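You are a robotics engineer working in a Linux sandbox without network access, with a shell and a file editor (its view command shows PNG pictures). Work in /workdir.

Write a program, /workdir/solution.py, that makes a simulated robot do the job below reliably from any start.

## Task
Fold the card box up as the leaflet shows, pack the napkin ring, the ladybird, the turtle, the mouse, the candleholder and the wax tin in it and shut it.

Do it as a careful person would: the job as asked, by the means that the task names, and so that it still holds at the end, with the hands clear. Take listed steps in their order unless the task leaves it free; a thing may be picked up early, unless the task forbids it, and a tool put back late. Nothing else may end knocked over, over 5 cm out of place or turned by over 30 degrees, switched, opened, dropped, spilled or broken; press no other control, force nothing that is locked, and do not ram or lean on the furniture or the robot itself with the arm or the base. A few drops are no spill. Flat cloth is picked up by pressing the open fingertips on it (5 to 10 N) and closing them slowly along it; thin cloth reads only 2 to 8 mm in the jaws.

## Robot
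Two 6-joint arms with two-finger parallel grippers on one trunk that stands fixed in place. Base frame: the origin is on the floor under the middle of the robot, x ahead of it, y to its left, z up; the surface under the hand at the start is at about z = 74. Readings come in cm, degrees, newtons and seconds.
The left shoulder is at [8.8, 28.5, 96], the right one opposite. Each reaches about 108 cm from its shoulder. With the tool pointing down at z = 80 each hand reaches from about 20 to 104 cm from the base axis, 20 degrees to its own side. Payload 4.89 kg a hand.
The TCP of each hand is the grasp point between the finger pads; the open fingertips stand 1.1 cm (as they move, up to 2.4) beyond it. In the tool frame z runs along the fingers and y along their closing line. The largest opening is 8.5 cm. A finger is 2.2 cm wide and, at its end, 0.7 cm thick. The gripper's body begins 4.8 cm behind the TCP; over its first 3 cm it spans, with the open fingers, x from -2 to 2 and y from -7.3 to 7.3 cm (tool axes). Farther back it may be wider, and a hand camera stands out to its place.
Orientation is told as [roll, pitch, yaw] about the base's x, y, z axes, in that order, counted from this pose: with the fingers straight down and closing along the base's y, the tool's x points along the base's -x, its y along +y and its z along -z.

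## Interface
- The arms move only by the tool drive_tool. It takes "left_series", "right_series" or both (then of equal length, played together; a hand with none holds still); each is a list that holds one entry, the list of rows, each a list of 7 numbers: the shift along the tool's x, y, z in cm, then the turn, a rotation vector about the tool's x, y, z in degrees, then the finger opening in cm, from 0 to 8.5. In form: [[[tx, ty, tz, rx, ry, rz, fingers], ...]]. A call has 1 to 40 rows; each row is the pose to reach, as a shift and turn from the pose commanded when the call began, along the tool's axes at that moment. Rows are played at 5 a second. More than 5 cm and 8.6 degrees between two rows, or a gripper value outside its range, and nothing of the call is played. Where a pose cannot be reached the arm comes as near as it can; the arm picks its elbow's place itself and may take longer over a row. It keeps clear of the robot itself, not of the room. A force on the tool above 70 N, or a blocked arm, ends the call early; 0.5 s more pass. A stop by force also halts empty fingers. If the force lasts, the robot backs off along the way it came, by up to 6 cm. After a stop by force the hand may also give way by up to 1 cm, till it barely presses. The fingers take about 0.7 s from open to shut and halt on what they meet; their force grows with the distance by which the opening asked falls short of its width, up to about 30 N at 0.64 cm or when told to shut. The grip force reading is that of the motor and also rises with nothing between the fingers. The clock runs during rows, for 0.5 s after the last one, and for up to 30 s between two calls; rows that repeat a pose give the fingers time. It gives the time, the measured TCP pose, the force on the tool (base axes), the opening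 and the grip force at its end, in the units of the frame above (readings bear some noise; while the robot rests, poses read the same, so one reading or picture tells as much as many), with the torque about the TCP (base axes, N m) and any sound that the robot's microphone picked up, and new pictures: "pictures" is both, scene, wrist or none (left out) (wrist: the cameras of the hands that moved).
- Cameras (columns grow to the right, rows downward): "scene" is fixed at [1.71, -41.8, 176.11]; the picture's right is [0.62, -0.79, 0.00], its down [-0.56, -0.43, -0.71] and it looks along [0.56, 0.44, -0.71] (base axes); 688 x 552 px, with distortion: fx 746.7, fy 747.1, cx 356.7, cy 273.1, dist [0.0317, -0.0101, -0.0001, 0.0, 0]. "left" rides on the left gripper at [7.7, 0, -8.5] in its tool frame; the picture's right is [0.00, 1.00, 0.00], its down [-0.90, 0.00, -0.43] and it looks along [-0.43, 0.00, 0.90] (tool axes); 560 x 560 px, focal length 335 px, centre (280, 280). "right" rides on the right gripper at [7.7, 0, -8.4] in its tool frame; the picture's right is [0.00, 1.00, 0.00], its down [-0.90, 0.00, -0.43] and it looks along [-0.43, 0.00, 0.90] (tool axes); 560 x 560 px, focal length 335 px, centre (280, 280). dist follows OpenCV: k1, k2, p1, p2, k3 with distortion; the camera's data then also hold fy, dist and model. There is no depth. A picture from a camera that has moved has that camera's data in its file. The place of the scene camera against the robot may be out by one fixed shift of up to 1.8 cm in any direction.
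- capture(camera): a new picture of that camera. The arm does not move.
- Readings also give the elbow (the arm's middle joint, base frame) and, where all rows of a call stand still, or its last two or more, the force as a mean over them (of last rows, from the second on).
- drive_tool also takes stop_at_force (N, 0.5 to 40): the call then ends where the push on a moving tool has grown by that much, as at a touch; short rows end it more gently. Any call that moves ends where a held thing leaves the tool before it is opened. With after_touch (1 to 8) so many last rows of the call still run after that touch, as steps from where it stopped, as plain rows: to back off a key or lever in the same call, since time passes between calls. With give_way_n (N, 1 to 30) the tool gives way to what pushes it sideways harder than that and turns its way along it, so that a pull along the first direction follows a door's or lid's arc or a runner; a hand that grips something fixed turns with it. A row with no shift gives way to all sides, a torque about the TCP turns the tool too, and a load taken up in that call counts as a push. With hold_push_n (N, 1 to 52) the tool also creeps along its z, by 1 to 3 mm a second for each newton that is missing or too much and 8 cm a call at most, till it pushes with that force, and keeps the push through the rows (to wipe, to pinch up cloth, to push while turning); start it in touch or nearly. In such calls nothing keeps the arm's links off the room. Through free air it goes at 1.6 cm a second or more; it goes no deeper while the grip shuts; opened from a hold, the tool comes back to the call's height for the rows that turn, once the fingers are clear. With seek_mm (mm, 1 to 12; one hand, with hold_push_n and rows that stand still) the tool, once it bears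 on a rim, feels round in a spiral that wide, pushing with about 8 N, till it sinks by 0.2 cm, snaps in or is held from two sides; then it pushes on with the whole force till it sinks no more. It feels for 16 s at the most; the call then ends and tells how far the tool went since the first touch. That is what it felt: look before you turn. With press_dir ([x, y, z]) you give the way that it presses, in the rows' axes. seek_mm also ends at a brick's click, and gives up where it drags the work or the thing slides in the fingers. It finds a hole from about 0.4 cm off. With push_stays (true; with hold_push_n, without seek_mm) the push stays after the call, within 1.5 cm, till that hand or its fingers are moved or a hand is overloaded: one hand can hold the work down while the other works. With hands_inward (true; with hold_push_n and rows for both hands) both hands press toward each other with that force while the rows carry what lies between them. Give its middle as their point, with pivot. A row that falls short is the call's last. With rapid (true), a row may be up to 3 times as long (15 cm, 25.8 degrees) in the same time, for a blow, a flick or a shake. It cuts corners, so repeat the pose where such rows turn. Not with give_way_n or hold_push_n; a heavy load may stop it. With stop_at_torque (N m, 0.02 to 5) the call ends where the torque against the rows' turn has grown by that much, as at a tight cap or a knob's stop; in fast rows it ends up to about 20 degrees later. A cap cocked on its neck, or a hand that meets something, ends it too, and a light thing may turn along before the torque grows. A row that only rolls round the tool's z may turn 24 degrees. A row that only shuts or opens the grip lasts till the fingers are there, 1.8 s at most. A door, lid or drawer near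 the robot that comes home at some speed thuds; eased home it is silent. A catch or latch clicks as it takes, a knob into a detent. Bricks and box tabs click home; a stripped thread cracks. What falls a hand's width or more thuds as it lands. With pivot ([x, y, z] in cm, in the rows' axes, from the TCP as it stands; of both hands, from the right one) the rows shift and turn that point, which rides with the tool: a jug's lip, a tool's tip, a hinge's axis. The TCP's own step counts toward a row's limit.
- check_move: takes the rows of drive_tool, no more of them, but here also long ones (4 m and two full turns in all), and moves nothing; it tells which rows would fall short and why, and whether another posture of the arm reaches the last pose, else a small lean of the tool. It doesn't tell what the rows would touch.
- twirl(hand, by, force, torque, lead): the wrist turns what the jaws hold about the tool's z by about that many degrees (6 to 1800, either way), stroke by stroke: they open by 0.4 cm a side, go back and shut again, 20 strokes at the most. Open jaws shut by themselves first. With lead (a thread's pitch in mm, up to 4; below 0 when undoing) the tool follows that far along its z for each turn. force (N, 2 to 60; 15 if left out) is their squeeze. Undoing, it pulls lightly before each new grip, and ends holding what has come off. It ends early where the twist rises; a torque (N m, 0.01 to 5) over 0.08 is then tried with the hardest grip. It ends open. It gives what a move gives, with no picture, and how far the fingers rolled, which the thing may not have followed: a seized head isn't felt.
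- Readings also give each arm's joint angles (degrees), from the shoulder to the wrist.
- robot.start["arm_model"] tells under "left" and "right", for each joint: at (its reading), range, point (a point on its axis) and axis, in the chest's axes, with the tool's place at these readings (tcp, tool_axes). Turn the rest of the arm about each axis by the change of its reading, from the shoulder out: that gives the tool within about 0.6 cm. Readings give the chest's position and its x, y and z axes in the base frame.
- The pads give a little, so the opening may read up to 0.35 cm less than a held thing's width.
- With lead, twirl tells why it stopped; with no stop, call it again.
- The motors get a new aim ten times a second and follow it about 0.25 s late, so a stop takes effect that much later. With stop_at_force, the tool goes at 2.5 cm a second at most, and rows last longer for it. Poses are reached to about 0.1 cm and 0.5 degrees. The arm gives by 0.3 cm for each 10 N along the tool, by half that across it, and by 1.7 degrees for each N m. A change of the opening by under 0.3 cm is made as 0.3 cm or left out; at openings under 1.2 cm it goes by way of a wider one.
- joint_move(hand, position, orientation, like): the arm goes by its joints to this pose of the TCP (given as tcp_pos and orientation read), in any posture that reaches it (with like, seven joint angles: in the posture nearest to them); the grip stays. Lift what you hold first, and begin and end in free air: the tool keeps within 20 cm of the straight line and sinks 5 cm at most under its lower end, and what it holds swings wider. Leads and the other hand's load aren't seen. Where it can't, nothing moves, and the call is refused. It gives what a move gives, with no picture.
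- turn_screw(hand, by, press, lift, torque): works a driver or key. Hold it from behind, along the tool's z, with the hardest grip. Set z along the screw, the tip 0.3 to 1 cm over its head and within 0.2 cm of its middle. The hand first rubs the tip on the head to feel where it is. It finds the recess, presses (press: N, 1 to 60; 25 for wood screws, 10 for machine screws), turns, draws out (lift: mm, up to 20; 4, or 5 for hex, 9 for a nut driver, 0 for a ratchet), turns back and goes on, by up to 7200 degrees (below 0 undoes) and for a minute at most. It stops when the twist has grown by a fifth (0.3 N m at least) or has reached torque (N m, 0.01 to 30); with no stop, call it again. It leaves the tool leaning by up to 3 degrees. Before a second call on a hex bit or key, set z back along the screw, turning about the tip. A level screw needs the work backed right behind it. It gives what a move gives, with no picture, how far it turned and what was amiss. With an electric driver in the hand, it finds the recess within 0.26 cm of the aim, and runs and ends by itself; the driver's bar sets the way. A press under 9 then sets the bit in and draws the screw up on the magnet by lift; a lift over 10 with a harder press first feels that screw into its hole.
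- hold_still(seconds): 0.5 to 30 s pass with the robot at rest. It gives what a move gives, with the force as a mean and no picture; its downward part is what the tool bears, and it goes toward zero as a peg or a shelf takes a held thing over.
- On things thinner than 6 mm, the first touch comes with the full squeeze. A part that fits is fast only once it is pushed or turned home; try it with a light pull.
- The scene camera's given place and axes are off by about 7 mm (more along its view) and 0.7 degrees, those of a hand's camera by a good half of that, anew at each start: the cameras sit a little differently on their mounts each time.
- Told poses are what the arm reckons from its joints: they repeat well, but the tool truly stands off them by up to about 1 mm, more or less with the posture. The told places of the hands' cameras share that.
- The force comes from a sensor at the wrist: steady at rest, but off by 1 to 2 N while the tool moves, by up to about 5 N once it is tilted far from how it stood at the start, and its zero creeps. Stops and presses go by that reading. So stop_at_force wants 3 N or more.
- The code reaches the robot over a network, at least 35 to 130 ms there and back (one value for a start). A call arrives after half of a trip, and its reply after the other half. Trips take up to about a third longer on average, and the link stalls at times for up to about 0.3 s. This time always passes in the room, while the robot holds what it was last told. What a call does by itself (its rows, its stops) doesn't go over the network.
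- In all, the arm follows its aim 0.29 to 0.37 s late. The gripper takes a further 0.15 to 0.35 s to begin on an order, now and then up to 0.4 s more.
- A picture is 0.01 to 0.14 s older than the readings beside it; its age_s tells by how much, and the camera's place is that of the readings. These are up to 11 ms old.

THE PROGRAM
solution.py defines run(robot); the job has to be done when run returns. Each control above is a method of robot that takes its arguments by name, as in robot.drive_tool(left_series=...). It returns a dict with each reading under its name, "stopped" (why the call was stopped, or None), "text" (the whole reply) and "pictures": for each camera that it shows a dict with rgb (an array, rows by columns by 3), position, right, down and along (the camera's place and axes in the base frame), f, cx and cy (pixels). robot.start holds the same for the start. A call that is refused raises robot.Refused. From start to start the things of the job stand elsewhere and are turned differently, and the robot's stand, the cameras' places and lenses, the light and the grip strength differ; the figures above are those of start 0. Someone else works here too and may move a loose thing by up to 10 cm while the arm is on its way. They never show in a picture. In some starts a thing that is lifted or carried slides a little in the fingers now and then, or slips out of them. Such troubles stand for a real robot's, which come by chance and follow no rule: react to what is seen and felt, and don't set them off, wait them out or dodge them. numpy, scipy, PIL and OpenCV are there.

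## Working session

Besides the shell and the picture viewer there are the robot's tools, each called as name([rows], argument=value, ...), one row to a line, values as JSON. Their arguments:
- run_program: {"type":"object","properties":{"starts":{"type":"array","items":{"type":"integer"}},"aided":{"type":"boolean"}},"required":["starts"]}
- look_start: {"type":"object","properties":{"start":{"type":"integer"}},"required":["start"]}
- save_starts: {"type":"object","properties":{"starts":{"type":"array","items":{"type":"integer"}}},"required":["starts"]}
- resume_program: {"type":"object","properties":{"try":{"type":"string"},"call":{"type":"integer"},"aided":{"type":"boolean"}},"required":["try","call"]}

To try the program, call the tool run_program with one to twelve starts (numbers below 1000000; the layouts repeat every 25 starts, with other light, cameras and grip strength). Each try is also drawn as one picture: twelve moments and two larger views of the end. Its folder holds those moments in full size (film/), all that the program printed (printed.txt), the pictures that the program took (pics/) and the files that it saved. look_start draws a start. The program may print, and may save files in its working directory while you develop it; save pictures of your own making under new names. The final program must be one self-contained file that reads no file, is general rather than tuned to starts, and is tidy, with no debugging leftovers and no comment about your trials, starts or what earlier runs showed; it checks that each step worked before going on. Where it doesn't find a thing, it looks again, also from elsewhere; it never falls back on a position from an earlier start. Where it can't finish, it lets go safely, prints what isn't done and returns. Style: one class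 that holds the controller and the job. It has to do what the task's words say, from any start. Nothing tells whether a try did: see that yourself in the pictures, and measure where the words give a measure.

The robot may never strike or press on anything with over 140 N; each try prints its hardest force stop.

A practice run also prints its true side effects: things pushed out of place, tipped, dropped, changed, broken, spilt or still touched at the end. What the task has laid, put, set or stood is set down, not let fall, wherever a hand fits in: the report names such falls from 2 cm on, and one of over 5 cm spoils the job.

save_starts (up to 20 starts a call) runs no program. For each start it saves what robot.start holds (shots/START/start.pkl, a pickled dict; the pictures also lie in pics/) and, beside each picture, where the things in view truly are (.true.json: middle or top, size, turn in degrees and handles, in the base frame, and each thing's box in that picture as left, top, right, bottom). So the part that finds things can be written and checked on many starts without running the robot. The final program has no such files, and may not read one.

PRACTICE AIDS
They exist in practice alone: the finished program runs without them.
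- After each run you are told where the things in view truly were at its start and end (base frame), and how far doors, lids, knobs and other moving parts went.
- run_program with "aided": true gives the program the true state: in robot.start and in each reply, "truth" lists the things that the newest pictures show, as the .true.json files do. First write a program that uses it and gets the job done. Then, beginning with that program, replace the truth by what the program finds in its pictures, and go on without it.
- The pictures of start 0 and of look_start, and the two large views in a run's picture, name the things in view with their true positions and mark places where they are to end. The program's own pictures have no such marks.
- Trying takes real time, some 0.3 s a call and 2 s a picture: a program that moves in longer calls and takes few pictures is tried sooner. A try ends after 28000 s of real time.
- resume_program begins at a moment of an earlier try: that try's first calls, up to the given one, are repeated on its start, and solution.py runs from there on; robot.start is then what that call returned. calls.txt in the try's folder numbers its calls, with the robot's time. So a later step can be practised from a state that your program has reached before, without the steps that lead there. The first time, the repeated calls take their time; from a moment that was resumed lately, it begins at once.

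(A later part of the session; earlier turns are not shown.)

```bash
cd /workdir && cat src/d_plan.py src/e_fold.py
```

```text
    # ------------------------------------------------------------------ bringing the box within reach

    def thing_points(self, names):
        """Points that fill the footprints of things."""
        disc = np.array([radius * unit(angle) for radius in (0.5, 0.3, 0.1) for angle in range(0, 360, 20)])
        return np.vstack([np.zeros((0, 2))] + [to_world(self.things[name], disc * THINGS[name]["size"])
                                               for name in names])

    def box_points(self):
        """Points along the edges of all panels."""
        return np.vstack([np.linspace(a, b, int(np.linalg.norm(b - a) * 2) + 2)
                          for face in self.faces(self.frames(self.box, self.fold))
                          for a, b in zip(face, np.roll(face, -1, 0))])

    @staticmethod
    def zone_gaps(rectangles, boxes, points):
        """The least distance of each point from the rectangles, with the box at any of the places."""
        local = np.array([to_local(box, points) for box in boxes])
        return np.min([gap(local - [0, (first + last) / 2], half, (last - first) / 2)
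                       for half, first, last in rectangles], axis=(0, 1))

    def in_way(self, rectangles, boxes, margin=0.2):
        return {name for name in self.things.keys() - self.packed
                if self.zone_gaps(rectangles, boxes, self.thing_points([name])).min() < margin}

    def leeway(self, stage, box):
        """By how much a place of the box meets the tightest need of a stage."""
        needs = STAGES[stage]
        return min((6 - abs(box[2])) / 3,
                   self.inside_table(to_world(box, needs["rests"])).min(),
                   abs(self.inside_table(to_world(box, needs["brink"]))) - 0.9,
                   *(REACH + 0.7 - self.posture(hand, self.at(*key, box=box))[0] for hand, *key in needs["keys"]),
                   self.zone_gaps(needs["clear"], [box], self.clutter).min(initial=9))

    def choose_station(self, stage):
        """A place near the table's front edge that suits a stage and has the fewest things in the way."""
        def cost(box):
            return (100 * max(0, 0.9 - self.leeway(stage, box)) + 0.1 * abs(box[1] - 10) - 0.5 * box[0]
                    + 10 * len(self.in_way(STAGES[stage]["clear"], [box], 1.0)))

        edge = self.outline[0, 0]
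        station = min((np.array([edge + inset, y, 0]) for inset in (10.6, 10.0, 9.5, 9.0) for y in range(-4, 29)),
                      key=cost)
        if self.leeway(stage, station) < 0:
            raise RuntimeError("there is no room to work on the box")
        return station

    def plan_route(self, stage, goal):
        """Places for the box, close together, on a way to the goal that sweeps past other things."""
        def sweep(*marks):
            return np.vstack([np.linspace(a, b, int(np.linalg.norm((b - a) * [1, 1, 0.55]) / 1.2) + 2)
                              for a, b in zip(marks, marks[1:])])

        def cost(route):
            bumps = np.clip(0.5 - self.zone_gaps(body, route, clutter), 0, None).sum()
            overhang = max(0, 8 - self.inside_table(route[:, :2]).min())
            return 100 * (bumps + overhang) + 25 * len(self.in_way(body, route)) + len(route)

        body = STAGES[stage]["body"]
        clutter = self.clutter[np.linalg.norm(self.clutter - (self.box + goal)[:2] / 2, axis=1) < 42]
        detours = [np.array([x, y, yaw]) for x in np.linspace(self.box[0], goal[0], 4)
                   for y in np.arange(min(self.box[1], goal[1]), max(self.box[1], goal[1]) + 9, 3)
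                   for yaw in np.linspace(self.box[2], goal[2], 3)]
        return min([sweep(self.box, goal)] + [sweep(self.box, via, goal) for via in detours], key=cost)

    def drag(self, route):
        """Slides the blank along a route under the fingertips of both hands; it lags behind a little.

        The fingers stand far apart, and the one that goes farther presses harder, so that the blank turns.
        """
        def track(spot):
            return np.array([np.r_[to_world(box, spot), self.table + CARD] for box in route])

        def lean_for(hand, tips):
            lean = 10 * unit(bearing(tips[-1] - tips[0]))
            return max((self.leaned(hand, posed(tip, lean=lean), 1.5)[4:6] for tip in tips), key=np.linalg.norm)

        walled = max(self.fold["near side"], self.fold["far side"]) > 30
        choices = {"left": (31.5, 27, 23, 19, 16, 11), "right": (0,) if walled else (-16.5, -11, -6)}
        tracks, contacts = {}, {}
        for hand, choice in choices.items():
            tracks[hand] = next((tips for tips in (track((u, v)) for v in choice for u in (0, 5, -5))
                                 if self.inside_table(tips[:, :2]).min() > 4
                                 and np.linalg.norm(lean_for(hand, tips)) < 35), None)
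            if tracks[hand] is None:
                raise RuntimeError("the blank has no spot to press on")
            contacts[hand] = self.approach(hand, posed(tracks[hand][0], lean=lean_for(hand, tracks[hand])), 14)
        ways = {hand: np.linalg.norm(tips[-1] - tips[0]) for hand, tips in tracks.items()}
        pushes = {hand: 6 + 10 * (way / max(ways.values())) ** 2 for hand, way in ways.items()}
        for hand, contact in contacts.items():
            self.press(hand, contact, 16)
        for mark in (0, *range(1, len(route), 2), -1, -1):
            goals = {}
            for hand, tips in tracks.items():
                pose = shifted(contacts[hand], tips[mark] - tips[0])
                pose[2] = self.reply[hand + "_tcp_pos"][2]
                goals[hand] = [shifted(pose, -self.give(hand, np.r_[self.force(hand)[:2], pushes[hand]]))]
            self.play(goals, step=0.6)
        self.box = route[-1].copy()
        self.play({hand: self.ascent(hand, 3) for hand in tracks}, step=1)

    def tow(self, route):
        """Slides the box along a route by its finished front wall."""
        def astride(box, jaw, z=3.0):
            return self.leaned("right", opened(self.at(0, -8.35, z, box=box), jaw))

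        self.park("left")
        self.travel("right", astride(self.box, 3.2, 6.5))
        if self.go("right", astride(self.box, 3.2), step=0.5, guard=6) or not 0.6 < self.grip("right", 0) < 1.6:
            raise RuntimeError("the front wall is not in the fingers")
        self.go("right", *[astride(box, 0) for box in route], step=0.6)
        self.box = route[-1].copy()
        self.grip("right", 3)
        self.go("right", astride(self.box, 3, 8))

    def take_station(self, stage):
        """Gets the box to where a stage can be worked, with nothing in the way."""
        needs = STAGES[stage]
        for _ in range(12):
            self.survey()
            if self.leeway(stage, self.box) > 0 and not self.in_way(needs["clear"], [self.box]):
                self.stage = stage
                return
            goal = self.choose_station(stage)
            route = self.plan_route(stage, goal)
            zones = [(needs["body"], route), (needs["clear"], [goal])]
            blocking = set().union(*(self.in_way(*zone) for zone in zones))
            for name in sorted(blocking, key=lambda name: self.things[name][1]):
                self.set_aside(name, zones + [(STAGES["lid"]["clear"], [np.r_[goal[0], 10, 0]])])
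            if blocking:
                continue
            if self.fold["inner"] > 80:
                self.tow(route)
            else:
                self.drag(route[:10])
        raise RuntimeError("the box does not get to a place where it can be worked on")
    # ------------------------------------------------------------------ folding

    def brace(self, u, v, against=(0, 0)):
        """The right hand holds the box down, leaning out of the left hand's way."""
        self.hold("right", self.at(u, v, CARD, 0, 35, -90), against=against)

    def lift_edge(self, hand, hinge, out, length, yaw, top, push=15.0):
        """Starts a flat flap rising: the back of the shut fingers takes its cut edge up by friction.

        Where the flap stands out over the table's edge, the fingers lean to get under it.
        """
        hinge, out = np.array(hinge, float), np.array(out, float)
        overhangs = self.inside_table(to_world(self.box, hinge + out * length)) < 0
        lean, level, down = (25, -0.3, 0) if overhangs else (-2, 0, 5)
        axes = np.array([self.along(*out, 0), UP, self.along(-out[1], out[0], 0)])

        def spot(r, z):
            return self.at(*(hinge + out * r), z, yaw, lean, bearing(out), across=-0.65 * np.sign(out @ unit(yaw + 90)))

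        def felt():
            return axes @ self.force(hand)

        def yielded(pose, load):
            return shifted(pose, self.give(hand, np.array(load) @ axes))

        self.travel(hand, spot(length + 0.9, 0.8), 7)
        self.tare(hand)
        bearing_on = yielded(spot(length - 0.15, level), (-push, -down, 0))
        self.go(hand, spot(length + 0.8, level - 0.1), spot(length + 0.2, level - 0.1), bearing_on, step=0.3)
        for _ in range(5):
            miss = (felt() - (push, down, 0)) * (1, not overhangs, 1)
            if abs(miss[0]) < 2.5 and -3 < miss[1] < 4 and abs(miss[2]) < 2:
                break
            self.go(hand, *[yielded(self.aim[hand], miss)] * 2)
        if felt()[0] < 0.4 * push:  # the flap is already off the table
            self.go(hand, spot(length + 1.6, 0.1), spot(length + 1.6, 2), step=1)
            return
        touching = yielded(self.aim[hand], felt())

        def arc(angle, radius):
            radial, back = unit(angle), unit(angle - 90)
            place = radius * radial + 0.15 * back - [length, -0.15]
            return yielded(shifted(touching, place @ axes[:2]), (*-(push * radial + min(angle / 3, 5) * back), 0))

        self.go(hand, arc(0, length))
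        radius, marks = length, (0, 8, 16, 26, 37, top)
        for start, end in zip(marks, marks[1:]):
            self.go(hand, *[arc(angle, radius) for angle in np.linspace(start, end, 7)[1:]])
            pushed = felt()[:2] @ unit(end)
            if pushed < 3:
                break
            radius += np.clip((pushed - push) / 30, -0.1, 0.05)
        self.go(hand, spot(length + 0.2, length * np.sin(np.radians(end))), spot(length + 1.6, 2), step=1)
        if end < 37:
            raise RuntimeError("the flap slipped off the fingers")

    def crease(self, hand, hinge, out, length, yaw, top):
        """Takes a started flap over to the angle top and holds it there; it springs back to about 0.58 of it."""
        hinge, out = np.array(hinge, float), np.array(out, float)

        def spot(r, z):
            return self.at(*(hinge + out * r), z, yaw)

        def arc(angle):
            radial, back = unit(angle), unit(angle - 90)
            if angle <= 90:
                r, z = length * radial + 0.15 * back + [0, 0.15]
                return spot(r + np.interp(angle, [20, 60], [0.9, 1.0]),
                            max(0.15, z - np.interp(angle, [20, 60], [1.5, 1.9])))
            depth = length - np.interp(angle, [90, 130], [1.9, 0.9])
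            return spot(*(depth * radial + max(0, 0.75 * back[0] - back[1]) * back + [0.45, 0.15]))

        self.go(hand, spot(length + 1.9, 2), spot(length + 1.9, 0.15), step=2)
        self.go(hand, *map(arc, np.arange(20, top, 4)), arc(top), step=0.5)
        self.wait(4)
        self.go(hand, *map(arc, np.linspace(top, 80, 6)), spot(2.5, length + 3))

    def fold_flap(self, name, spot, hold, top, rest):
        """Stands a side, a wing or the lid's flap up with the left hand, working at spot on its hinge."""
        _, _, out, corners = PANELS[name]
        length = max(np.subtract(corners, spot) @ out) - 0.02
        yaw = -90 if out[0] else 0
        look = partial(self.inspect, "left", 0, min(spot[1], 21) + 3.5, -90)
        self.brace(*hold, against=np.multiply(out, -5))
        look({name: self.fold[name]} if self.fold[name] > 5 else None)
        self.lift_edge("left", spot, out, length, yaw, 48 if length > 4.5 else 56)
        self.fold[name] = 25.0
        self.crease("left", spot, out, length, yaw, top)
        self.fold[name] = rest
        ears = {name.replace("side", end): -30 for end in ("front ear", "back ear") if "side" in name}
        self.fold.update(ears)
        look({name: rest, **ears})
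        if self.fold[name] < rest - 9:
            raise RuntimeError(f"the {name} stands at only {self.fold[name]:.0f} degrees")

    def swing_ear(self, hand, name):
        """Pushes an ear round into the box with the side of the shut fingers."""
        su, sv = SIDES[name.split()[0]], PANELS[name][2][1]
        hinge = np.array([9.15 * su, 8.32 * sv])
        lean = self.leaned(hand, self.at(*(hinge + [4.2 * su, 3 * sv]), 7))[4:6]
        axes = spin(-UP * self.box[2]) @ attitude(posed(UP, self.box[2], lean))
        corners = np.array([(x * a, y * b, -back) for a in (-1, 1) for b in (-1, 1) for x, y, back in (
            (1.1, 0.65, 0), (1.1, 0.65, 3.6), (0.75, 1.3, 1), (0.75, 1.3, 3.6))]) @ axes[:2].T

        def arc(angle, z=1.0):
            c, s = unit(angle)
            radial, normal = np.array([-su * s, sv * c]), np.array([su * c, sv * s])
            centre = hinge + 3.4 * radial + (0.15 + max(-corners @ normal)) * normal
            return posed(np.r_[to_world(self.box, centre), self.table + z], self.box[2], lean)

        self.travel(hand, arc(-58), 7)
        self.go(hand, *map(arc, np.linspace(-58, 157, 20)), *[arc(157)] * 16)
        self.go(hand, *map(arc, np.linspace(157, 65, 6)), arc(65, 7))
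        self.fold[name] = 88.0

    def fold_ears(self, end):
        """Folds both back ears with the left hand or both front ears with the right."""
        names = [f"{side} {end} ear" for side in SIDES]
        if end == "back":
            hand, look = "left", partial(self.inspect, "left", 0, 6, -90)
            self.brace(0, -5)
        else:
            hand, look = "right", partial(self.inspect, "right", 3, -9, 0)
            self.hold_for_front()
        look({name: self.fold[name] for name in names})
        for name in names:
            if self.fold[name] < 65:
                self.swing_ear(hand, name)
        look({name: self.fold[name] for name in names})
        if min(self.fold[name] for name in names) < 65:
            raise RuntimeError(f"a {end} ear still stands out")

    def hold_for_front(self):
        self.travel("right", self.leaned("right", self.at(0, -17, 14)))
        self.hold("left", self.at(0, 5, CARD, -90, 20, 90, jaw=2), against=(0, -5))

    def pusher(self, v, z, jaw=0):
        """The pose with the outer face of the leading finger v behind the front wall's hinge."""
        return self.at(0, v - 8.65, z, 0, 2, 90, jaw, jaw / 2 + 0.65)

    def start_front(self):
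        """Lifts the flat front wall's edge and feels for it. Gives how far it is off its seen place."""
        self.lift_edge("right", (0, -13.7), (0, -1), 5.2, 0, 55, 14)
        self.fold.update(rim=14.0, inner=2.0)
        self.inspect("right", 3, -11, 0)
        self.travel("right", self.pusher(-11.4, 2.5), 7)
        self.go("right", self.pusher(-11.4, 0.15), step=1)
        self.tare("right")
        for v in np.arange(-10.6, -9, 0.2):
            self.go("right", self.pusher(v, 0.15), step=0.3)
            if self.force("right") @ self.along(0, -1, 0) > 4:
                return v + 9.88
        raise RuntimeError("the front wall's edge is not felt")

    def look_at_front(self, v):
        """Looks how the front wall stands: as last known, rolled, sprung back or flat."""
        names = ["front", "rim", "inner"]
        view = self.view_from("right", self.at(3, v, 23, jaw=OPEN), 12)
        self.guess_folds([view], names, [[self.fold[name] for name in names], (90, 82, 97), (0, 14, 2)] + [
            (front, rim, inner) for front in (20, 35, 50) for rim, inner in ((15, 5), (48, 20), (55, 55))])
        self.fit_box([view], unsure=names if 5 < self.fold["front"] < 80 else ())

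    def fold_front(self):
        """Raises the front wall, rolls the inner wall over the ears and squeezes its tabs into their slots."""
        self.hold_for_front()
        self.look_at_front(-11)
        if self.fold["front"] > 80:
            return
        if self.fold["front"] < 12:
            offset = self.start_front()
        else:
            offset = 0
            self.travel("right", self.pusher(-11.4, 1), 11)
        rising = [(offset - r * c, max(0.1, 0.15 + r * s - below)) for (c, s), r, below in (
            (unit(20), 9.75, 1.6), (unit(30), 9.65, 1.6), (unit(40), 9.6, 1.8), (unit(52), 9.6, 2.1),
            (unit(65), 9.6, 2.3))]
        over = [(-2.2, 7.3), (0, 7.8, 1.5), (2, 7.6, 3), (3.3, 6.8, 4.4), (4.1, 5.3, 4.4)]
        self.sounds = ""
        self.go("right", *[self.pusher(*mark) for mark in rising + over], step=0.4)

        # The outer finger backs the front wall while the inner one rolls the inner wall down.
        for angle, radius, down, outer in ((10, 3.2, 7, -9.3), (25, 3.3, 9, -9.0), (40, 3.5, 9, -8.85),
                                           (52, 3.7, 7, -8.85), (62, 3.9, 5, -8.85), (70, 4.0, 2, -8.85)):
            c, s = unit(angle)
            inner = -7.96 + radius * c + 0.15 * s
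            pose = self.at(0, (inner + outer) / 2, 4.97 - radius * s + 0.15 * c, jaw=inner - outer)
            self.go("right", shifted(pose, -self.give("right", UP * down)), step=0.3)
        for light in (0.8, 0.9, 0.7, 0.8, 0.6):
            for jaw, z in ((1.8, 1.0), (1.3, 1.3), (0, 1.5), (light, 1.5), (light, 0.8)):
                self.go("right", *[opened(self.at(0, -8.35, z, jaw=1.2), jaw)] * 3)
            if self.sounds.count("click") >= 2:
                break
        self.grip("right", 3)
        self.go("right", self.at(0, -8.35, 8, jaw=3))
        self.fold.update(front=90.0, rim=82.0, inner=97.0)
        self.look_at_front(-3)
        if self.fold["front"] < 80:
            raise RuntimeError(f"the front wall does not stay up ({self.sounds.count('click')} tabs heard)")

    def hold_front_wall(self):
        self.hold("right", self.at(0, -7.9, WALL - 0.15, 0, 40, -90), 15)

    def raise_back(self):
        """Takes the lid by its flap and swings it up about the back wall's hinge, creasing that."""
        look = partial(self.inspect, "left", 0, 16, -90, height=27)
        self.hold_front_wall()
        look({"back": self.fold["back"]})
        flap = self.fold["flap"]

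        def pinch(angle, jaw, off=0.0):
            v, z = to_world((8.65, 0.15, angle), [21.11, 0] + (2.2 + off) * unit(flap))
            return opened(self.at(0, v, z, 0, angle + flap - 90, -90), jaw)

        start = self.fold["back"] + self.fold["lid"]
        if start < 15:
            self.travel("left", pinch(start, 2.5, 5), 12)
            self.go("left", pinch(start, 2.5), step=2)
            self.grip("left", 0)
            self.go("left", *[pinch(angle, 0) for angle in np.linspace(start, 70, 18)])
            self.wait(2)
            self.go("left", *[pinch(angle, 0) for angle in np.linspace(70, 28, 8)])
            self.grip("left", 3)
            self.go("left", pinch(28, 3, 6))
            self.fold["back"] = 22.0
            look({"back": 22})
        if self.fold["back"] + self.fold["lid"] < 15:
            raise RuntimeError("the back wall does not stay up")

    def swing_lid(self):
        """The left hand brings the lid over and backs the back wall; the right tucks the flap in."""
        jaw = 7.0
        self.hold_front_wall()
        self.inspect("left", 0, 16, -90, height=27)
        flap = self.fold["flap"]

        def under(angle):
            """One finger under the lid; it slides toward the hinge as the hand opens."""
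            width = np.interp(angle, [58, 85], [0, jaw])
            back = min(angle - np.interp(angle, [20, 70], [0, 8]), 90)
            reach = np.interp(angle, [55, 98, 140], [13.7, 6.3, 6.6])
            clear = 0.15 + 0.33 * abs(unit(-48) @ unit(angle - 90))
            v, z = [8.65, 0.15] + 4.82 * unit(back) + reach * unit(angle) + clear * unit(angle - 90)
            return self.at(0, v, z, 0, 48, 90, width, -width / 2 - 0.33)

        def astride(angle):
            """One finger on the lid, the other behind the back wall."""
            c, s = unit(angle)
            lean = 180 - angle + np.degrees(np.arcsin((0.15 - 0.15 * s - 0.97 * c) / jaw))
            return self.at(0, 8.8, 4.0, 0, lean, 90, jaw, jaw / 2)

        def tuck(angle, fold, depth=2.8, off=0.0):
            """The right fingertip on the flap's outer face."""
            v, z = ([8.65, 4.97] + 16.29 * unit(angle) + depth * unit(angle + fold)
                    + (0.15 + off) * unit(angle + fold - 90))
            return self.at(0, v, z, 0, 40, -90, across=0.45)

        self.travel("left", self.at(0, 35, 8, 0, 48, 90), 19)
        self.go("left", self.at(0, 32, 1.5, 0, 48, 90), self.at(0, 26.5, 1.5, 0, 48, 90))
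        self.go("left", *map(under, np.linspace(10, 138, 43)[1:]), astride(142), astride(145))
        self.fold.update(back=90.0, lid=55.0)
        self.go("right", shifted(self.aim["right"], UP), self.at(0, -16, 9, 0, 40, -90))
        self.go("left", *map(astride, np.linspace(145, 162, 6)))
        self.go("right", self.at(0, -14, 13, 0, 40, -90), tuck(162, flap, off=1.5))
        self.go("right", *[tuck(162, fold) for fold in np.linspace(flap, 110, 14)])
        for angle, fold, depth in ((165, 107, 2.8), (167, 104, 2.7), (170, 100, 1.9), (173, 97, 1.1)):
            self.play({"left": [astride(angle)], "right": [tuck(angle, fold, depth)]}, step=0.25, swing=1)
        self.go("right", self.at(0, -11, 7, 0, 40, -90), step=1)
        self.go("left", astride(176), astride(179), swing=1)
        self.go("right", self.at(0, -10, 9, 0, 40, -90), self.at(0, -7.2, 7, 0, 40, -90))
        self.go("right", self.at(0, -7.2, 5.0, 0, 40, -90), step=0.2)
        self.go("left", self.at(0, 9.8, 4.5, 0, 15, 90, jaw, jaw / 2), self.at(0, 14, 20, jaw=jaw))
        self.go("right", shifted(self.aim["right"], UP))
        self.fold.update(back=88.0, lid=92.0, flap=87.0)

    def shut_lid(self):
        if self.fold["back"] + self.fold["lid"] < 165:
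            self.swing_lid()
        else:
            self.travel("right", self.at(0, -6.5, 10, 0, 15, -90), 14)
            self.go("right", *[self.at(0, -6.5, WALL - 0.1, 0, 15, -90)] * 5, step=0.3)
        views = []
        for hand, other, pose in (("left", "right", (0, 4, 24, -90)), ("right", "left", (-7, -3, 18, 0, 30, 180))):
            self.park(other)
            views.append(self.view_from(hand, self.at(*pose, jaw=OPEN)))
        options = [(88, lid, 87) for lid in (92, 88, 84, 80)]
        options += [(back, lid, 60) for back in (88, 70, 55, 40, 22) for lid in range(0, 70, 11)]
        self.guess_folds(views, ["back", "lid", "flap"], options)
        self.fit_box(views)
        self.guess_folds(views, ["back", "lid", "flap"], options)
        if self.fold["back"] + self.fold["lid"] < 179:
            raise RuntimeError("the lid does not stay shut")
```

```bash
cd /workdir && cat src/f_pack.py src/g_job.py src/dev.py exp_drop.py; cat S L
```

```text
    # ------------------------------------------------------------------ handling the things

    def floor_under(self, place):
        """The height over the table of what a thing stands on."""
        return CARD if gap(to_local(self.box, place[:2]), 9.2, 8.7) < 0 else 0.0

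    def obstacles(self, name):
        """Plane points of the low things other than this one, and of the box's standing panels."""
        walls = self.box_points()
        low = np.vstack([self.clutter, self.thing_points(self.things.keys() - {name})])
        return low, walls[walls[:, 2] > self.table + 3, :2]

    @staticmethod
    def finger_room(place, jaw, low, walls):
        """The room left round the fingers when they stand at place (x, y, yaw) with this opening."""
        return min(gap(to_local(place, low), 1.1, jaw / 2 + 1.2).min(initial=9),
                   gap(to_local(place, walls), 1.5, jaw / 2 + 2.2).min(initial=9))

    def arm_fits(self, hand, pose, panels):
        """Whether a pose is reached with hand, camera and wrist off the table, the panels and the leaflets."""
        parts = np.array([(0, 7.3, -5), (0, -7.3, -5), (9.5, 2.5, -8.4), (9.5, -2.5, -8.4), (-4, 0, -10)])
        parts = pose[:3] + parts @ attitude(pose).T
        heights = parts[:, 2] - self.table
        feet = parts[:, :2] - np.outer(heights, [0.45, 0])  # the leaflets lean away from the robot
        return (self.reaches(hand, pose, 0.4) and heights.min() > 5.5
                and cdist(self.tall, feet).min(initial=9) > 1.5 and cdist(panels, parts).min() > 1.2
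                and cdist(panels, self.wrist(hand, pose)[0]).min() > 8)

    def plan_grasp(self, name, square):
        """The best hand and pose to take a thing, and its width in the jaws; None if there is none.

        A square grasp, as packing needs, is across the thing's width with the right hand upright.
        """
        thing, place = THINGS[name], self.things[name]
        period = {"oval": 180, "hexagon": 60}.get(thing["shape"], 15)
        low, walls = self.obstacles(name)
        panels = self.box_points()
        squeeze = 0.6 if self.floor_under(place) else 0  # things in the box may be nudged a little
        options = []
        for hand in ["right"] if square or squeeze else HANDS:
            for yaw in place[2] + np.arange(-360, 361, 15):
                skew = wrap(yaw - place[2], period)
                span = np.hypot(*(unit(skew)[::-1] * thing["size"]))
                room = self.finger_room(np.r_[place[:2], yaw], span + 0.7, low, walls)
                if room < -squeeze or (square and abs(skew) > 1):
                    continue
                way = unit(yaw) * np.sign(unit(yaw) @ (self.shoulder(hand)[:2] - place[:2]))
                jaw = min(span + 0.7 + 2 * np.clip(room - 0.3, 0, 0.8), OPEN)
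                for lean in [0] if square else range(0, 55, 3):
                    sine = np.sin(np.radians(lean))
                    tip = np.r_[place[:2] - way * sine, self.table + self.floor_under(place) + 0.45 + 0.8 * sine]
                    pose = opened(posed(tip, yaw, way * lean, span), jaw)
                    if self.arm_fits(hand, pose, panels):
                        cost = abs(skew) / 15 + lean / 10 + 4 * max(0, 1.2 - room) + (hand == "left")
                        cost += (abs(yaw - self.aim[hand][3]) + 1.5 * abs(self.posture(hand, pose)[1])) / 400
                        options.append((cost, hand, pose, span))
                        break
        return min(options, key=lambda option: option[0])[1:] if options else None

    def pick(self, name, square):
        """Looks at a thing from just over it and takes it. Gives the hand, or None if it can't be taken so."""
        period = {"oval": 180, "hexagon": 60}.get(THINGS[name]["shape"], 1)
        settled = False
        for _ in range(5):
            grasp = self.plan_grasp(name, square)
            if grasp is None:
                return None
            if settled:
                break
            hand, pose, _ = grasp
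            other = HANDS[hand == "left"]
            if np.linalg.norm(self.aim[other][:2] - pose[:2]) < 40:
                self.park(other)
            view = self.view_from(hand, shifted(pose, -11 * attitude(pose)[:, 2]), 11)
            before = self.things[name]
            score, place = self.find(name, view, before, 3.0, self.floor_under(before))
            if score < (0.35 if self.floor_under(before) else 0.5):
                raise RuntimeError(f"the {name} is not where it was")
            self.things[name] = place
            settled = np.linalg.norm(place[:2] - before[:2]) < 1 and abs(wrap(place[2] - before[2], period)) < 13
        hand, pose, span = grasp
        self.travel(hand, shifted(pose, -6 * attitude(pose)[:, 2]), 7)
        if self.go(hand, pose, step=0.5, guard=6):
            raise RuntimeError(f"the fingers met something on the way to the {name}")
        width = self.grip(hand, 0)
        if width < 1.2 or (abs(width - span) > (1.0 if square else 2.2) and name not in self.dropped):
            raise RuntimeError(f"the {name} is not properly in the fingers")
        self.carried = hand, name, self.aim[hand].copy()
        return hand

    def carry(self, goal):
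        """Carries the held thing low over the table, higher over what is in its way, and sets it down."""
        hand, name, taken = self.carried
        start = self.aim[hand]
        path = np.linspace(start, goal, int(np.linalg.norm(goal[:2] - start[:2]) + abs(goal[3] - start[3]) / 7) + 2)
        bow = np.sin(np.linspace(0, np.pi, len(path))) * min(1, np.linalg.norm(goal[:2] - start[:2]) / 20)
        path[:, 0] += bow * np.clip(self.outline[0, 0] + 12 - path[:, 0], 0, None)  # away from the table's edge
        hurdles = np.vstack([self.box_points() - UP * self.table] + [
            np.c_[points, np.full(len(points), height)]
            for points, height in ((self.clutter, 4), (self.thing_points(self.things.keys() - {name}), 2.2))])
        tips = np.array([fingertip(pose)[:2] for pose in path])
        near = cdist(tips, hurdles[:, :2]) < 5.5
        heights = np.where(near, hurdles[:, 2], 0).max(1) + 1.8  # the thing may slide down in the fingers
        path[:, 2] = taken[2] + (heights - 1.5 * cdist(tips, tips)).max(1)
        self.go(hand, *[self.leaned(hand, pose) for pose in path], step=1.5)
        if self.reply[hand + "_width"] < 1:
            raise RuntimeError(f"the {name} has slipped out")
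        if (self.go(hand, shifted(goal, 1.8 * UP), step=0.5, guard=5)
                or (self.go(hand, shifted(goal, -0.6 * UP), step=0.12, guard=3.5)
                    and self.aim[hand][2] > goal[2] + 1.7)):
            raise RuntimeError(f"the {name} met something on its way down")
        self.release()

    def release(self):
        hand, self.carried = self.carried[0], None
        self.grip(hand, self.reply[hand + "_width"] + 0.75)
        self.go(hand, self.leaned(hand, shifted(self.aim[hand], -7 * attitude(self.aim[hand])[:, 2])), step=2)

    def moved_grasp(self, hand, name, place):
        """The pose that has the held thing at place (x, y, yaw)."""
        pose, was = self.aim[hand], self.things[name]
        turn = place[2] - was[2]
        rise = self.floor_under(place) - self.floor_under(was)
        return np.r_[to_world(place, to_local(was, pose[:2])), pose[2] + rise, pose[3] + turn,
                     to_world((0, 0, turn), pose[4:6]), pose[6]]

    def set_aside(self, name, zones):
        """Moves a thing to a free spot outside the zones where the right hand can take it squarely."""
        spots = self.grid(0, 1.0, (self.outline[0, 0], -50), (95, 10))[..., :2].reshape(-1, 2)
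        low, _ = self.obstacles(name)
        margin = np.min([cdist(spots, low).min(1, initial=9) - 5.5,
                         self.inside_table(spots) - 4.5,
                         87 - np.linalg.norm(spots - self.shoulder("right")[:2], axis=1),
                         *[self.zone_gaps(*zone, spots) - 3.8 for zone in zones]], axis=0)
        spot = spots[np.argmax(np.minimum(margin, 0) - 0.02 * np.linalg.norm(spots - self.things[name][:2], axis=1))]
        hand = self.pick(name, square=False)
        if hand is None:
            raise RuntimeError(f"the {name} can't be taken")
        places = [np.r_[spot, self.things[name][2] + turn] for turn in sorted(range(-90, 91, 15), key=abs)]
        place = next((p for p in places if self.reaches(hand, self.moved_grasp(hand, name, p))), places[0])
        self.carry(self.leaned(hand, self.moved_grasp(hand, name, place)))
        self.things[name] = place

    def choose_slot(self, name):
        """The thing's own place in the box, or the nearest one that the packed things leave free."""
        length, width = THINGS[name]["size"]
        u, v, yaw = THINGS[name]["slot"]
        others = to_local(self.box, self.thing_points([
            other for other, place in self.things.items() if other != name and self.floor_under(place)]))

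        def cost(slot):
            half = np.array([length, width] if slot[2] == 0 else [width, length]) / 2
            fingers = np.array([1.5, width / 2 + 2.6] if slot[2] == 0 else [width / 2 + 2.6, 1.5])
            offset = np.abs(np.subtract(slot[:2], (0, 0.2)))
            local = to_local(slot, others)
            room = min(*([8.1, 7.3] - offset - half), *([9.0, 8.0] - offset - fingers),
                       gap(local, (length - width) / 2, 0).min(initial=9) - width / 2 - 0.2,
                       gap(local, 1.1, width / 2 + 1.3).min(initial=9))
            return 20 * max(0, 0.2 - room) + np.hypot(slot[0] - u, slot[1] - v) + (slot[2] != yaw)

        return min((np.array([u + du, v + dv, turn]) for du in np.arange(-12, 12, 0.3)
                    for dv in np.arange(-9, 9, 0.3) for turn in (0, 90) if max(abs(u + du), abs(v + dv)) < 6.5),
                   key=cost)

    def review_contents(self, names):
        """Looks into the box and notes which of these things lie in it."""
        view = self.inspect("right", 4, 0, 0, height=19)
        for name in names:
            score, place = self.find(name, view, self.box, 8.0, CARD)
            self.packed = [other for other in self.packed if other != name]
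            if score > 0.35:
                self.things[name] = place
                self.packed.append(name)

    def pack(self, name):
        """Sets a thing down in its slot. One that has fallen into the box is taken up again for that."""
        self.park("left")
        if name not in self.things or self.floor_under(self.things[name]):
            self.review_contents([*self.packed, name])
        if name not in self.things:
            raise RuntimeError(f"the {name} is not seen")
        if name in self.packed and self.attempt > 3:
            return
        hand = self.pick(name, square=True)
        if hand is None and self.floor_under(self.things[name]):
            hand = self.pick(name, square=False)
        elif hand is None:
            self.set_aside(name, [(STAGES["lid"]["clear"], [self.box])])
            hand = self.pick(name, square=True)
        if hand:
            slot = self.choose_slot(name)
            yaw = self.box[2] + slot[2]
            turn = wrap(yaw - self.aim[hand][3], 180)
            places = [np.r_[to_world(self.box, slot[:2]), self.things[name][2] + turn + extra]
                      for extra in (0, -180, 180)]
            place = min(places, key=lambda p: max(165, abs(self.posture(hand, self.moved_grasp(hand, name, p))[1])))
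            self.carry(self.leaned(hand, self.moved_grasp(hand, name, place)))
            self.things[name] = place
        self.review_contents([*self.packed, name])
        if name not in self.packed:
            raise RuntimeError(f"the {name} is not in the box")

    def pack_missing(self):
        """Makes sure that all things lie in the box, and packs again what does not."""
        self.review_contents(THINGS)
        for name in THINGS:
            if name not in self.packed:
                self.survey()
                self.pack(name)
    # ------------------------------------------------------------------ the job

    def let_go(self):
        """Puts back what is still held, eases off what is pressed and takes both hands up."""
        self.wait(1)
        if self.carried:
            hand, name, taken = self.carried
            if self.reply[hand + "_width"] > 1:
                with suppress(RuntimeError):
                    self.carry(taken)
            if self.carried:
                self.things[name][:2] = fingertip(self.aim[hand])[:2]
                self.dropped[name] = self.things[name].copy()
                self.release()
        for hand in sorted(HANDS, key=lambda hand: self.force(hand)[2]):
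            with suppress(RuntimeError):
                self.go(hand, *self.ascent(hand, 0))
                if self.reply[hand + "_width"] > 0.15:
                    self.grip(hand, self.reply[hand + "_width"] + 0.8)
            with suppress(RuntimeError):
                self.go(hand, *self.ascent(hand, 12), step=2)

    def steps(self):
        """The job, in order: what each step does, the stage it belongs to and how it is done."""
        steps = [("find the blank", None, self.calibrate)]
        steps += [(f"stand the {side} side up", "tray",
                   partial(self.fold_flap, side + " side", (9.15 * sign, 2.5), (-2 * sign, -2), 165, 90.0))
                  for side, sign in SIDES.items()]
        steps += [(f"fold the {end} ears in", "tray", partial(self.fold_ears, end)) for end in ("back", "front")]
        steps += [("roll the front wall over", "tray", self.fold_front)]
        steps += [(f"stand the {side} wing up", "lid",
                   partial(self.fold_flap, side + " wing", (8.7 * sign, 23.5), (-2 * sign, 19), 160, 92.0))
                  for side, sign in SIDES.items()]
        # The flap is creased only so far that its spring will hold the lid shut.
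        steps += [("stand the lid's flap up", "lid", partial(self.fold_flap, "flap", (0, 29.76), (0, 20), 103, 58.0))]
        steps += [("raise the back wall", "lid", self.raise_back)]
        steps += [(f"pack the {name}", "lid", partial(self.pack, name)) for name in THINGS]
        return steps + [("check the contents", "lid", self.pack_missing), ("shut the lid", "lid", self.shut_lid)]

    def insist(self, what, stage, action):
        """Does a step, looking again and retrying if it goes wrong. Tells whether it was done."""
        for attempt in range(TRIES):
            self.attempt = attempt
            try:
                if attempt:
                    self.let_go()
                if stage and (attempt or stage != self.stage):
                    self.take_station(stage)
                action()
                return True
            except (RuntimeError, ValueError, self.robot.Refused) as trouble:
                print(f"Trying to {what}: {trouble}.")
        return False

    def work(self):
        steps = self.steps()
        while steps and self.insist(*steps[0]):
            steps.pop(0)
        try:
            self.let_go()
            for hand in HANDS:
                self.park(hand)
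        except (RuntimeError, self.robot.Refused) as trouble:
            print(f"Taking the hands away: {trouble}.")
        print("Not done: " + "; ".join(step[0] for step in steps) + "." if steps else "The box is packed and shut.")


def run(robot):
    BoxPacker(robot).work()


# ---- development wrapper
import pickle, builtins, traceback, time as _t
np.set_printoptions(suppress=True, linewidth=220, precision=2)
_L = open('log.txt', 'w')
def print(*a):
    _L.write(' '.join(str(x) for x in a) + '\n'); _L.flush()
class Proxy:
    def __init__(s, r): s.r = r; s.n = 0; s.start = r.start; s.Refused = r.Refused; s.T = {}; s.truth = []; s.maxf = 0; s.note(r.start)
    def note(s, r):
        if r.get('truth'): s.truth = r['truth']
        for t in r.get('truth', []): s.T[t['name']] = t
    def __getattr__(s, k):
        def f(**kw):
            s.n += 1; r = getattr(s.r, k)(**kw); s.note(r)
            if k != 'capture':
                if r['stopped'] and 'stop_at_force' not in kw: print('   STOP', s.n, r['stopped'])
                x = [l for l in r['text'].split('\n') if l and 'joints allow' not in l and 'stops so far' not in l and not l.startswith(('time', 'left_', 'right_', 'chest', 'truth', 'stopped'))]
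                if x and not (r['stopped'] and 'stop_at_force' in kw): print('   TEXT', s.n, ' | '.join(x)[:260])
                F = max(np.linalg.norm(r[h + '_force']) for h in HANDS)
                if F > 48: print('   FORCE', s.n, r['left_force'], r['right_force'])
            return r
        return f
def short(n): return ''.join(w[0] for w in n.split()).upper() if ' ' in n else n
KEYS = ['cast', 'aim', 'zero', 'mount', 'carried', 'table', 'outline', 'clutter', 'tall', 'box', 'fold', 'stage', 'things', 'packed', 'arms', 'dropped']
class Dev(BoxPacker):
    shown = {}
    def tr(s):
        p = s.robot; b = p.T.get('card box')
        if not b: return ''
        a = ' '.join('%s=%.0f' % (short(t['name'][9:]), t['now']) for t in sorted(p.truth, key=lambda t: t['name']) if 'now' in t and abs(t['now'] - s.shown.get(t['name'], 0)) > 0.6)
        s.shown.update({t['name']: t['now'] for t in p.truth if 'now' in t and abs(t['now'] - s.shown.get(t['name'], 0)) > 0.6})
        return 'err %s | %s%s' % (np.r_[to_local(np.r_[b['centre'][:2], b['yaw']], s.box[:2]), s.box[2] - b['yaw']], a, ' TILT %s' % b['tilt'] if b['tilt'] else '')
    def head(s): return '#%d t%.0f' % (s.robot.n, s.reply['time'])
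    def sorted_view(s, hand, pic):
        v = BoxPacker.sorted_view(s, hand, pic); v['rgb'] = pic['rgb']; return v
    def fit_box(s, views, *a, **k):
        try: BoxPacker.fit_box(s, views, *a, **k)
        except RuntimeError:
            print('  ', s.head(), 'FIT FAILED', s.box, s.tr())
            pickle.dump(({k: getattr(s, k) for k in KEYS}, views), open('failfit%d.pkl' % s.robot.n, 'wb')); raise
        if VERBOSE or k.get('table_spread'): print('  ', s.head(), 'fit', s.box, ' '.join('%s=%.0f' % (short(n), s.fold[n]) for n in k.get('unsure', ())), 'z%.2f' % s.table if k.get('table_spread') else '', s.tr())
    def find(s, name, view, near=None, *a):
        sc, p = BoxPacker.find(s, name, view, near, *a); t = s.robot.T.get(name)
        if near is not None and (VERBOSE > 1 or sc < 0.6 or (VERBOSE and (name not in s.packed or name in s.dropped))): print('  ', s.head(), 'find', name, '%.2f' % sc, p, ('err %s %.0f z%.1f tilt %s' % (p[:2] - t['centre'][:2], wrap(p[2] - t['yaw'], 180), t['centre'][2], t['tilt'])) if t else '')
        return sc, p
    def survey(s):
        BoxPacker.survey(s); print('  ', s.head(), 'survey', s.box, 'edge %.1f' % s.outline[:, 0].min(), *['%s(%.0f,%.0f)' % (n[0], *p[:2]) for n, p in s.things.items()])
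        pickle.dump({k: getattr(s, k) for k in KEYS}, open('survey%d.pkl' % s.robot.n, 'wb'))
    def drag(s, route):
        print('  ', s.head(), 'drag', route[0], route[len(route) // 2], route[-1], len(route)); BoxPacker.drag(s, route)
    def tow(s, route):
        print('  ', s.head(), 'tow (drag)', route[0], route[-1], len(route)); BoxPacker.tow(s, route)
    def pick(s, name, square):
        h = BoxPacker.pick(s, name, square)
        if h and (VERBOSE or not square): print('  ', s.head(), 'picked', name, h, 'sq' if square else 'any', s.aim[h], 'w', s.reply[h + '_width'])
        return h
    def travel(s, hand, goal, *a):
        BoxPacker.travel(s, hand, goal, *a); m = s.measured(hand, goal[3])
        if np.linalg.norm(m[:3] - goal[:3]) > 0.3: print('  ', s.head(), 'DESYNC short', hand, m - goal)
    def release(s):
        h = s.carried[0]
        if VERBOSE: print('  ', s.head(), 'release', np.r_[to_local(s.box, fingertip(s.aim[h])[:2]), s.aim[h][2] - s.carried[2][2]], s.aim[h][3:6], 'w', s.reply[h + '_width'], 'F', s.reply[h + '_force'])
        BoxPacker.release(s)
    def drive(s, hands, rows, **o):
        r = BoxPacker.drive(s, hands, rows, **o)
        if (VERBOSE > 2 and (VERBOSE > 3 or min(fingertip(s.aim[h])[2] for h in hands) < s.table + 5.9)) or (r and 'short' in r): print('     ', s.head(), r or '', *['%s%s F%s g%.2f' % (h[0], np.r_[to_local(s.box, fingertip(s.measured(h, 0))[:2]), fingertip(s.measured(h, 0))[2] - s.table], np.round(spin(-UP * s.box[2]) @ s.force(h), 1), s.reply[h + '_width']) for h in hands], s.tr().split('|')[-1])
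        return r
    def insist(s, what, stage, action):
        if s.skip and what != s.skip: return True
        s.skip = None
        if STOP and what.startswith(STOP): s.skip = 'never'; return True
        print(s.head(), what); pickle.dump((what, {k: getattr(s, k) for k in KEYS}), open('state%d.pkl' % s.robot.n, 'wb'))
        return BoxPacker.insist(s, what, stage, action)
def run(robot):
    p = Proxy(robot); t0 = _t.time()
    if RESUME:
        what, st = pickle.load(open('/workdir/runs/%s/state%d.pkl' % RESUME, 'rb')); p.start = dict(robot.start, arm_model=st['arms']); p.n = RESUME[1]
        if 'left_tcp_pos' not in p.start or 'chest position' not in p.start: p.start = dict(robot.hold_still(seconds=0.5), arm_model=st['arms']); p.n += 1
    s = Dev(p); s.skip = None
    if RESUME: s.__dict__.update(st); s.skip = what
    if RESUME and st.get('fail'): s.let_go(); s.stage = None
    try: s.work()
    except Exception: print(traceback.format_exc())
    print(s.head(), 'real %.0f' % (_t.time() - t0), s.tr())

_carry = BoxPacker.carry
def carry(s, goal):
    hand, name, taken = s.carried
    if not hasattr(s, 'rng'):
        s.rng = np.random.default_rng(int(abs(s.robot.start['left_tcp_pos'][0] * 1000 + s.box[1] * 100))); s.todo = set(s.rng.choice(list(THINGS), 2, replace=False))
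    if name in s.todo and s.floor_under(fingertip(goal)):
        s.todo.discard(name); go = s.go; frac = s.rng.uniform(0, 1)
        def fake(h, *poses, **o):
            s.go = go
            inside = [i for i, p in enumerate(poses) if gap(to_local(s.box, fingertip(p)[:2]), 10.5, 10) < 0]
            go(h, *poses[:inside[int(frac * len(inside))] + 1], **o)
            print('   DROP', name, to_local(s.box, fingertip(s.aim[h])[:2]), s.aim[h][2] - taken[2])
            try: s.grip(h, s.reply[h + '_width'] + 1.0); s.grip(h, 0)
            except RuntimeError: s.grip(h, 0)
            raise RuntimeError('test drop')
        s.go = fake
    _carry(s, goal)
BoxPacker.carry = carry
#!/bin/bash
# summary of the last N runs
for d in $(ls -dt /workdir/runs/* | head -${1:-1} | sort); do echo "== $(basename $d)"; grep -E "Trying|drag|any \[|heard|FAILED|FORCE|Error|File|short|Not done|packed and|real|Taking|STOP.*(force|block)" $d/log.txt | grep -v "^      #.*stopped in row" | cut -c1-${2:-170}; done
#!/bin/bash
d=$(ls -d /workdir/runs/* | tail -1); echo $d; cat $d/log.txt | cut -c1-${1:-230}
```

```bash
cd /workdir && EXP=exp_drop.py ./mk dev 1 "" && ls runs | tail -5
```

```text
1509 solution.py
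056_start82
056_start87
057_start87
058_start87
059_start87
```

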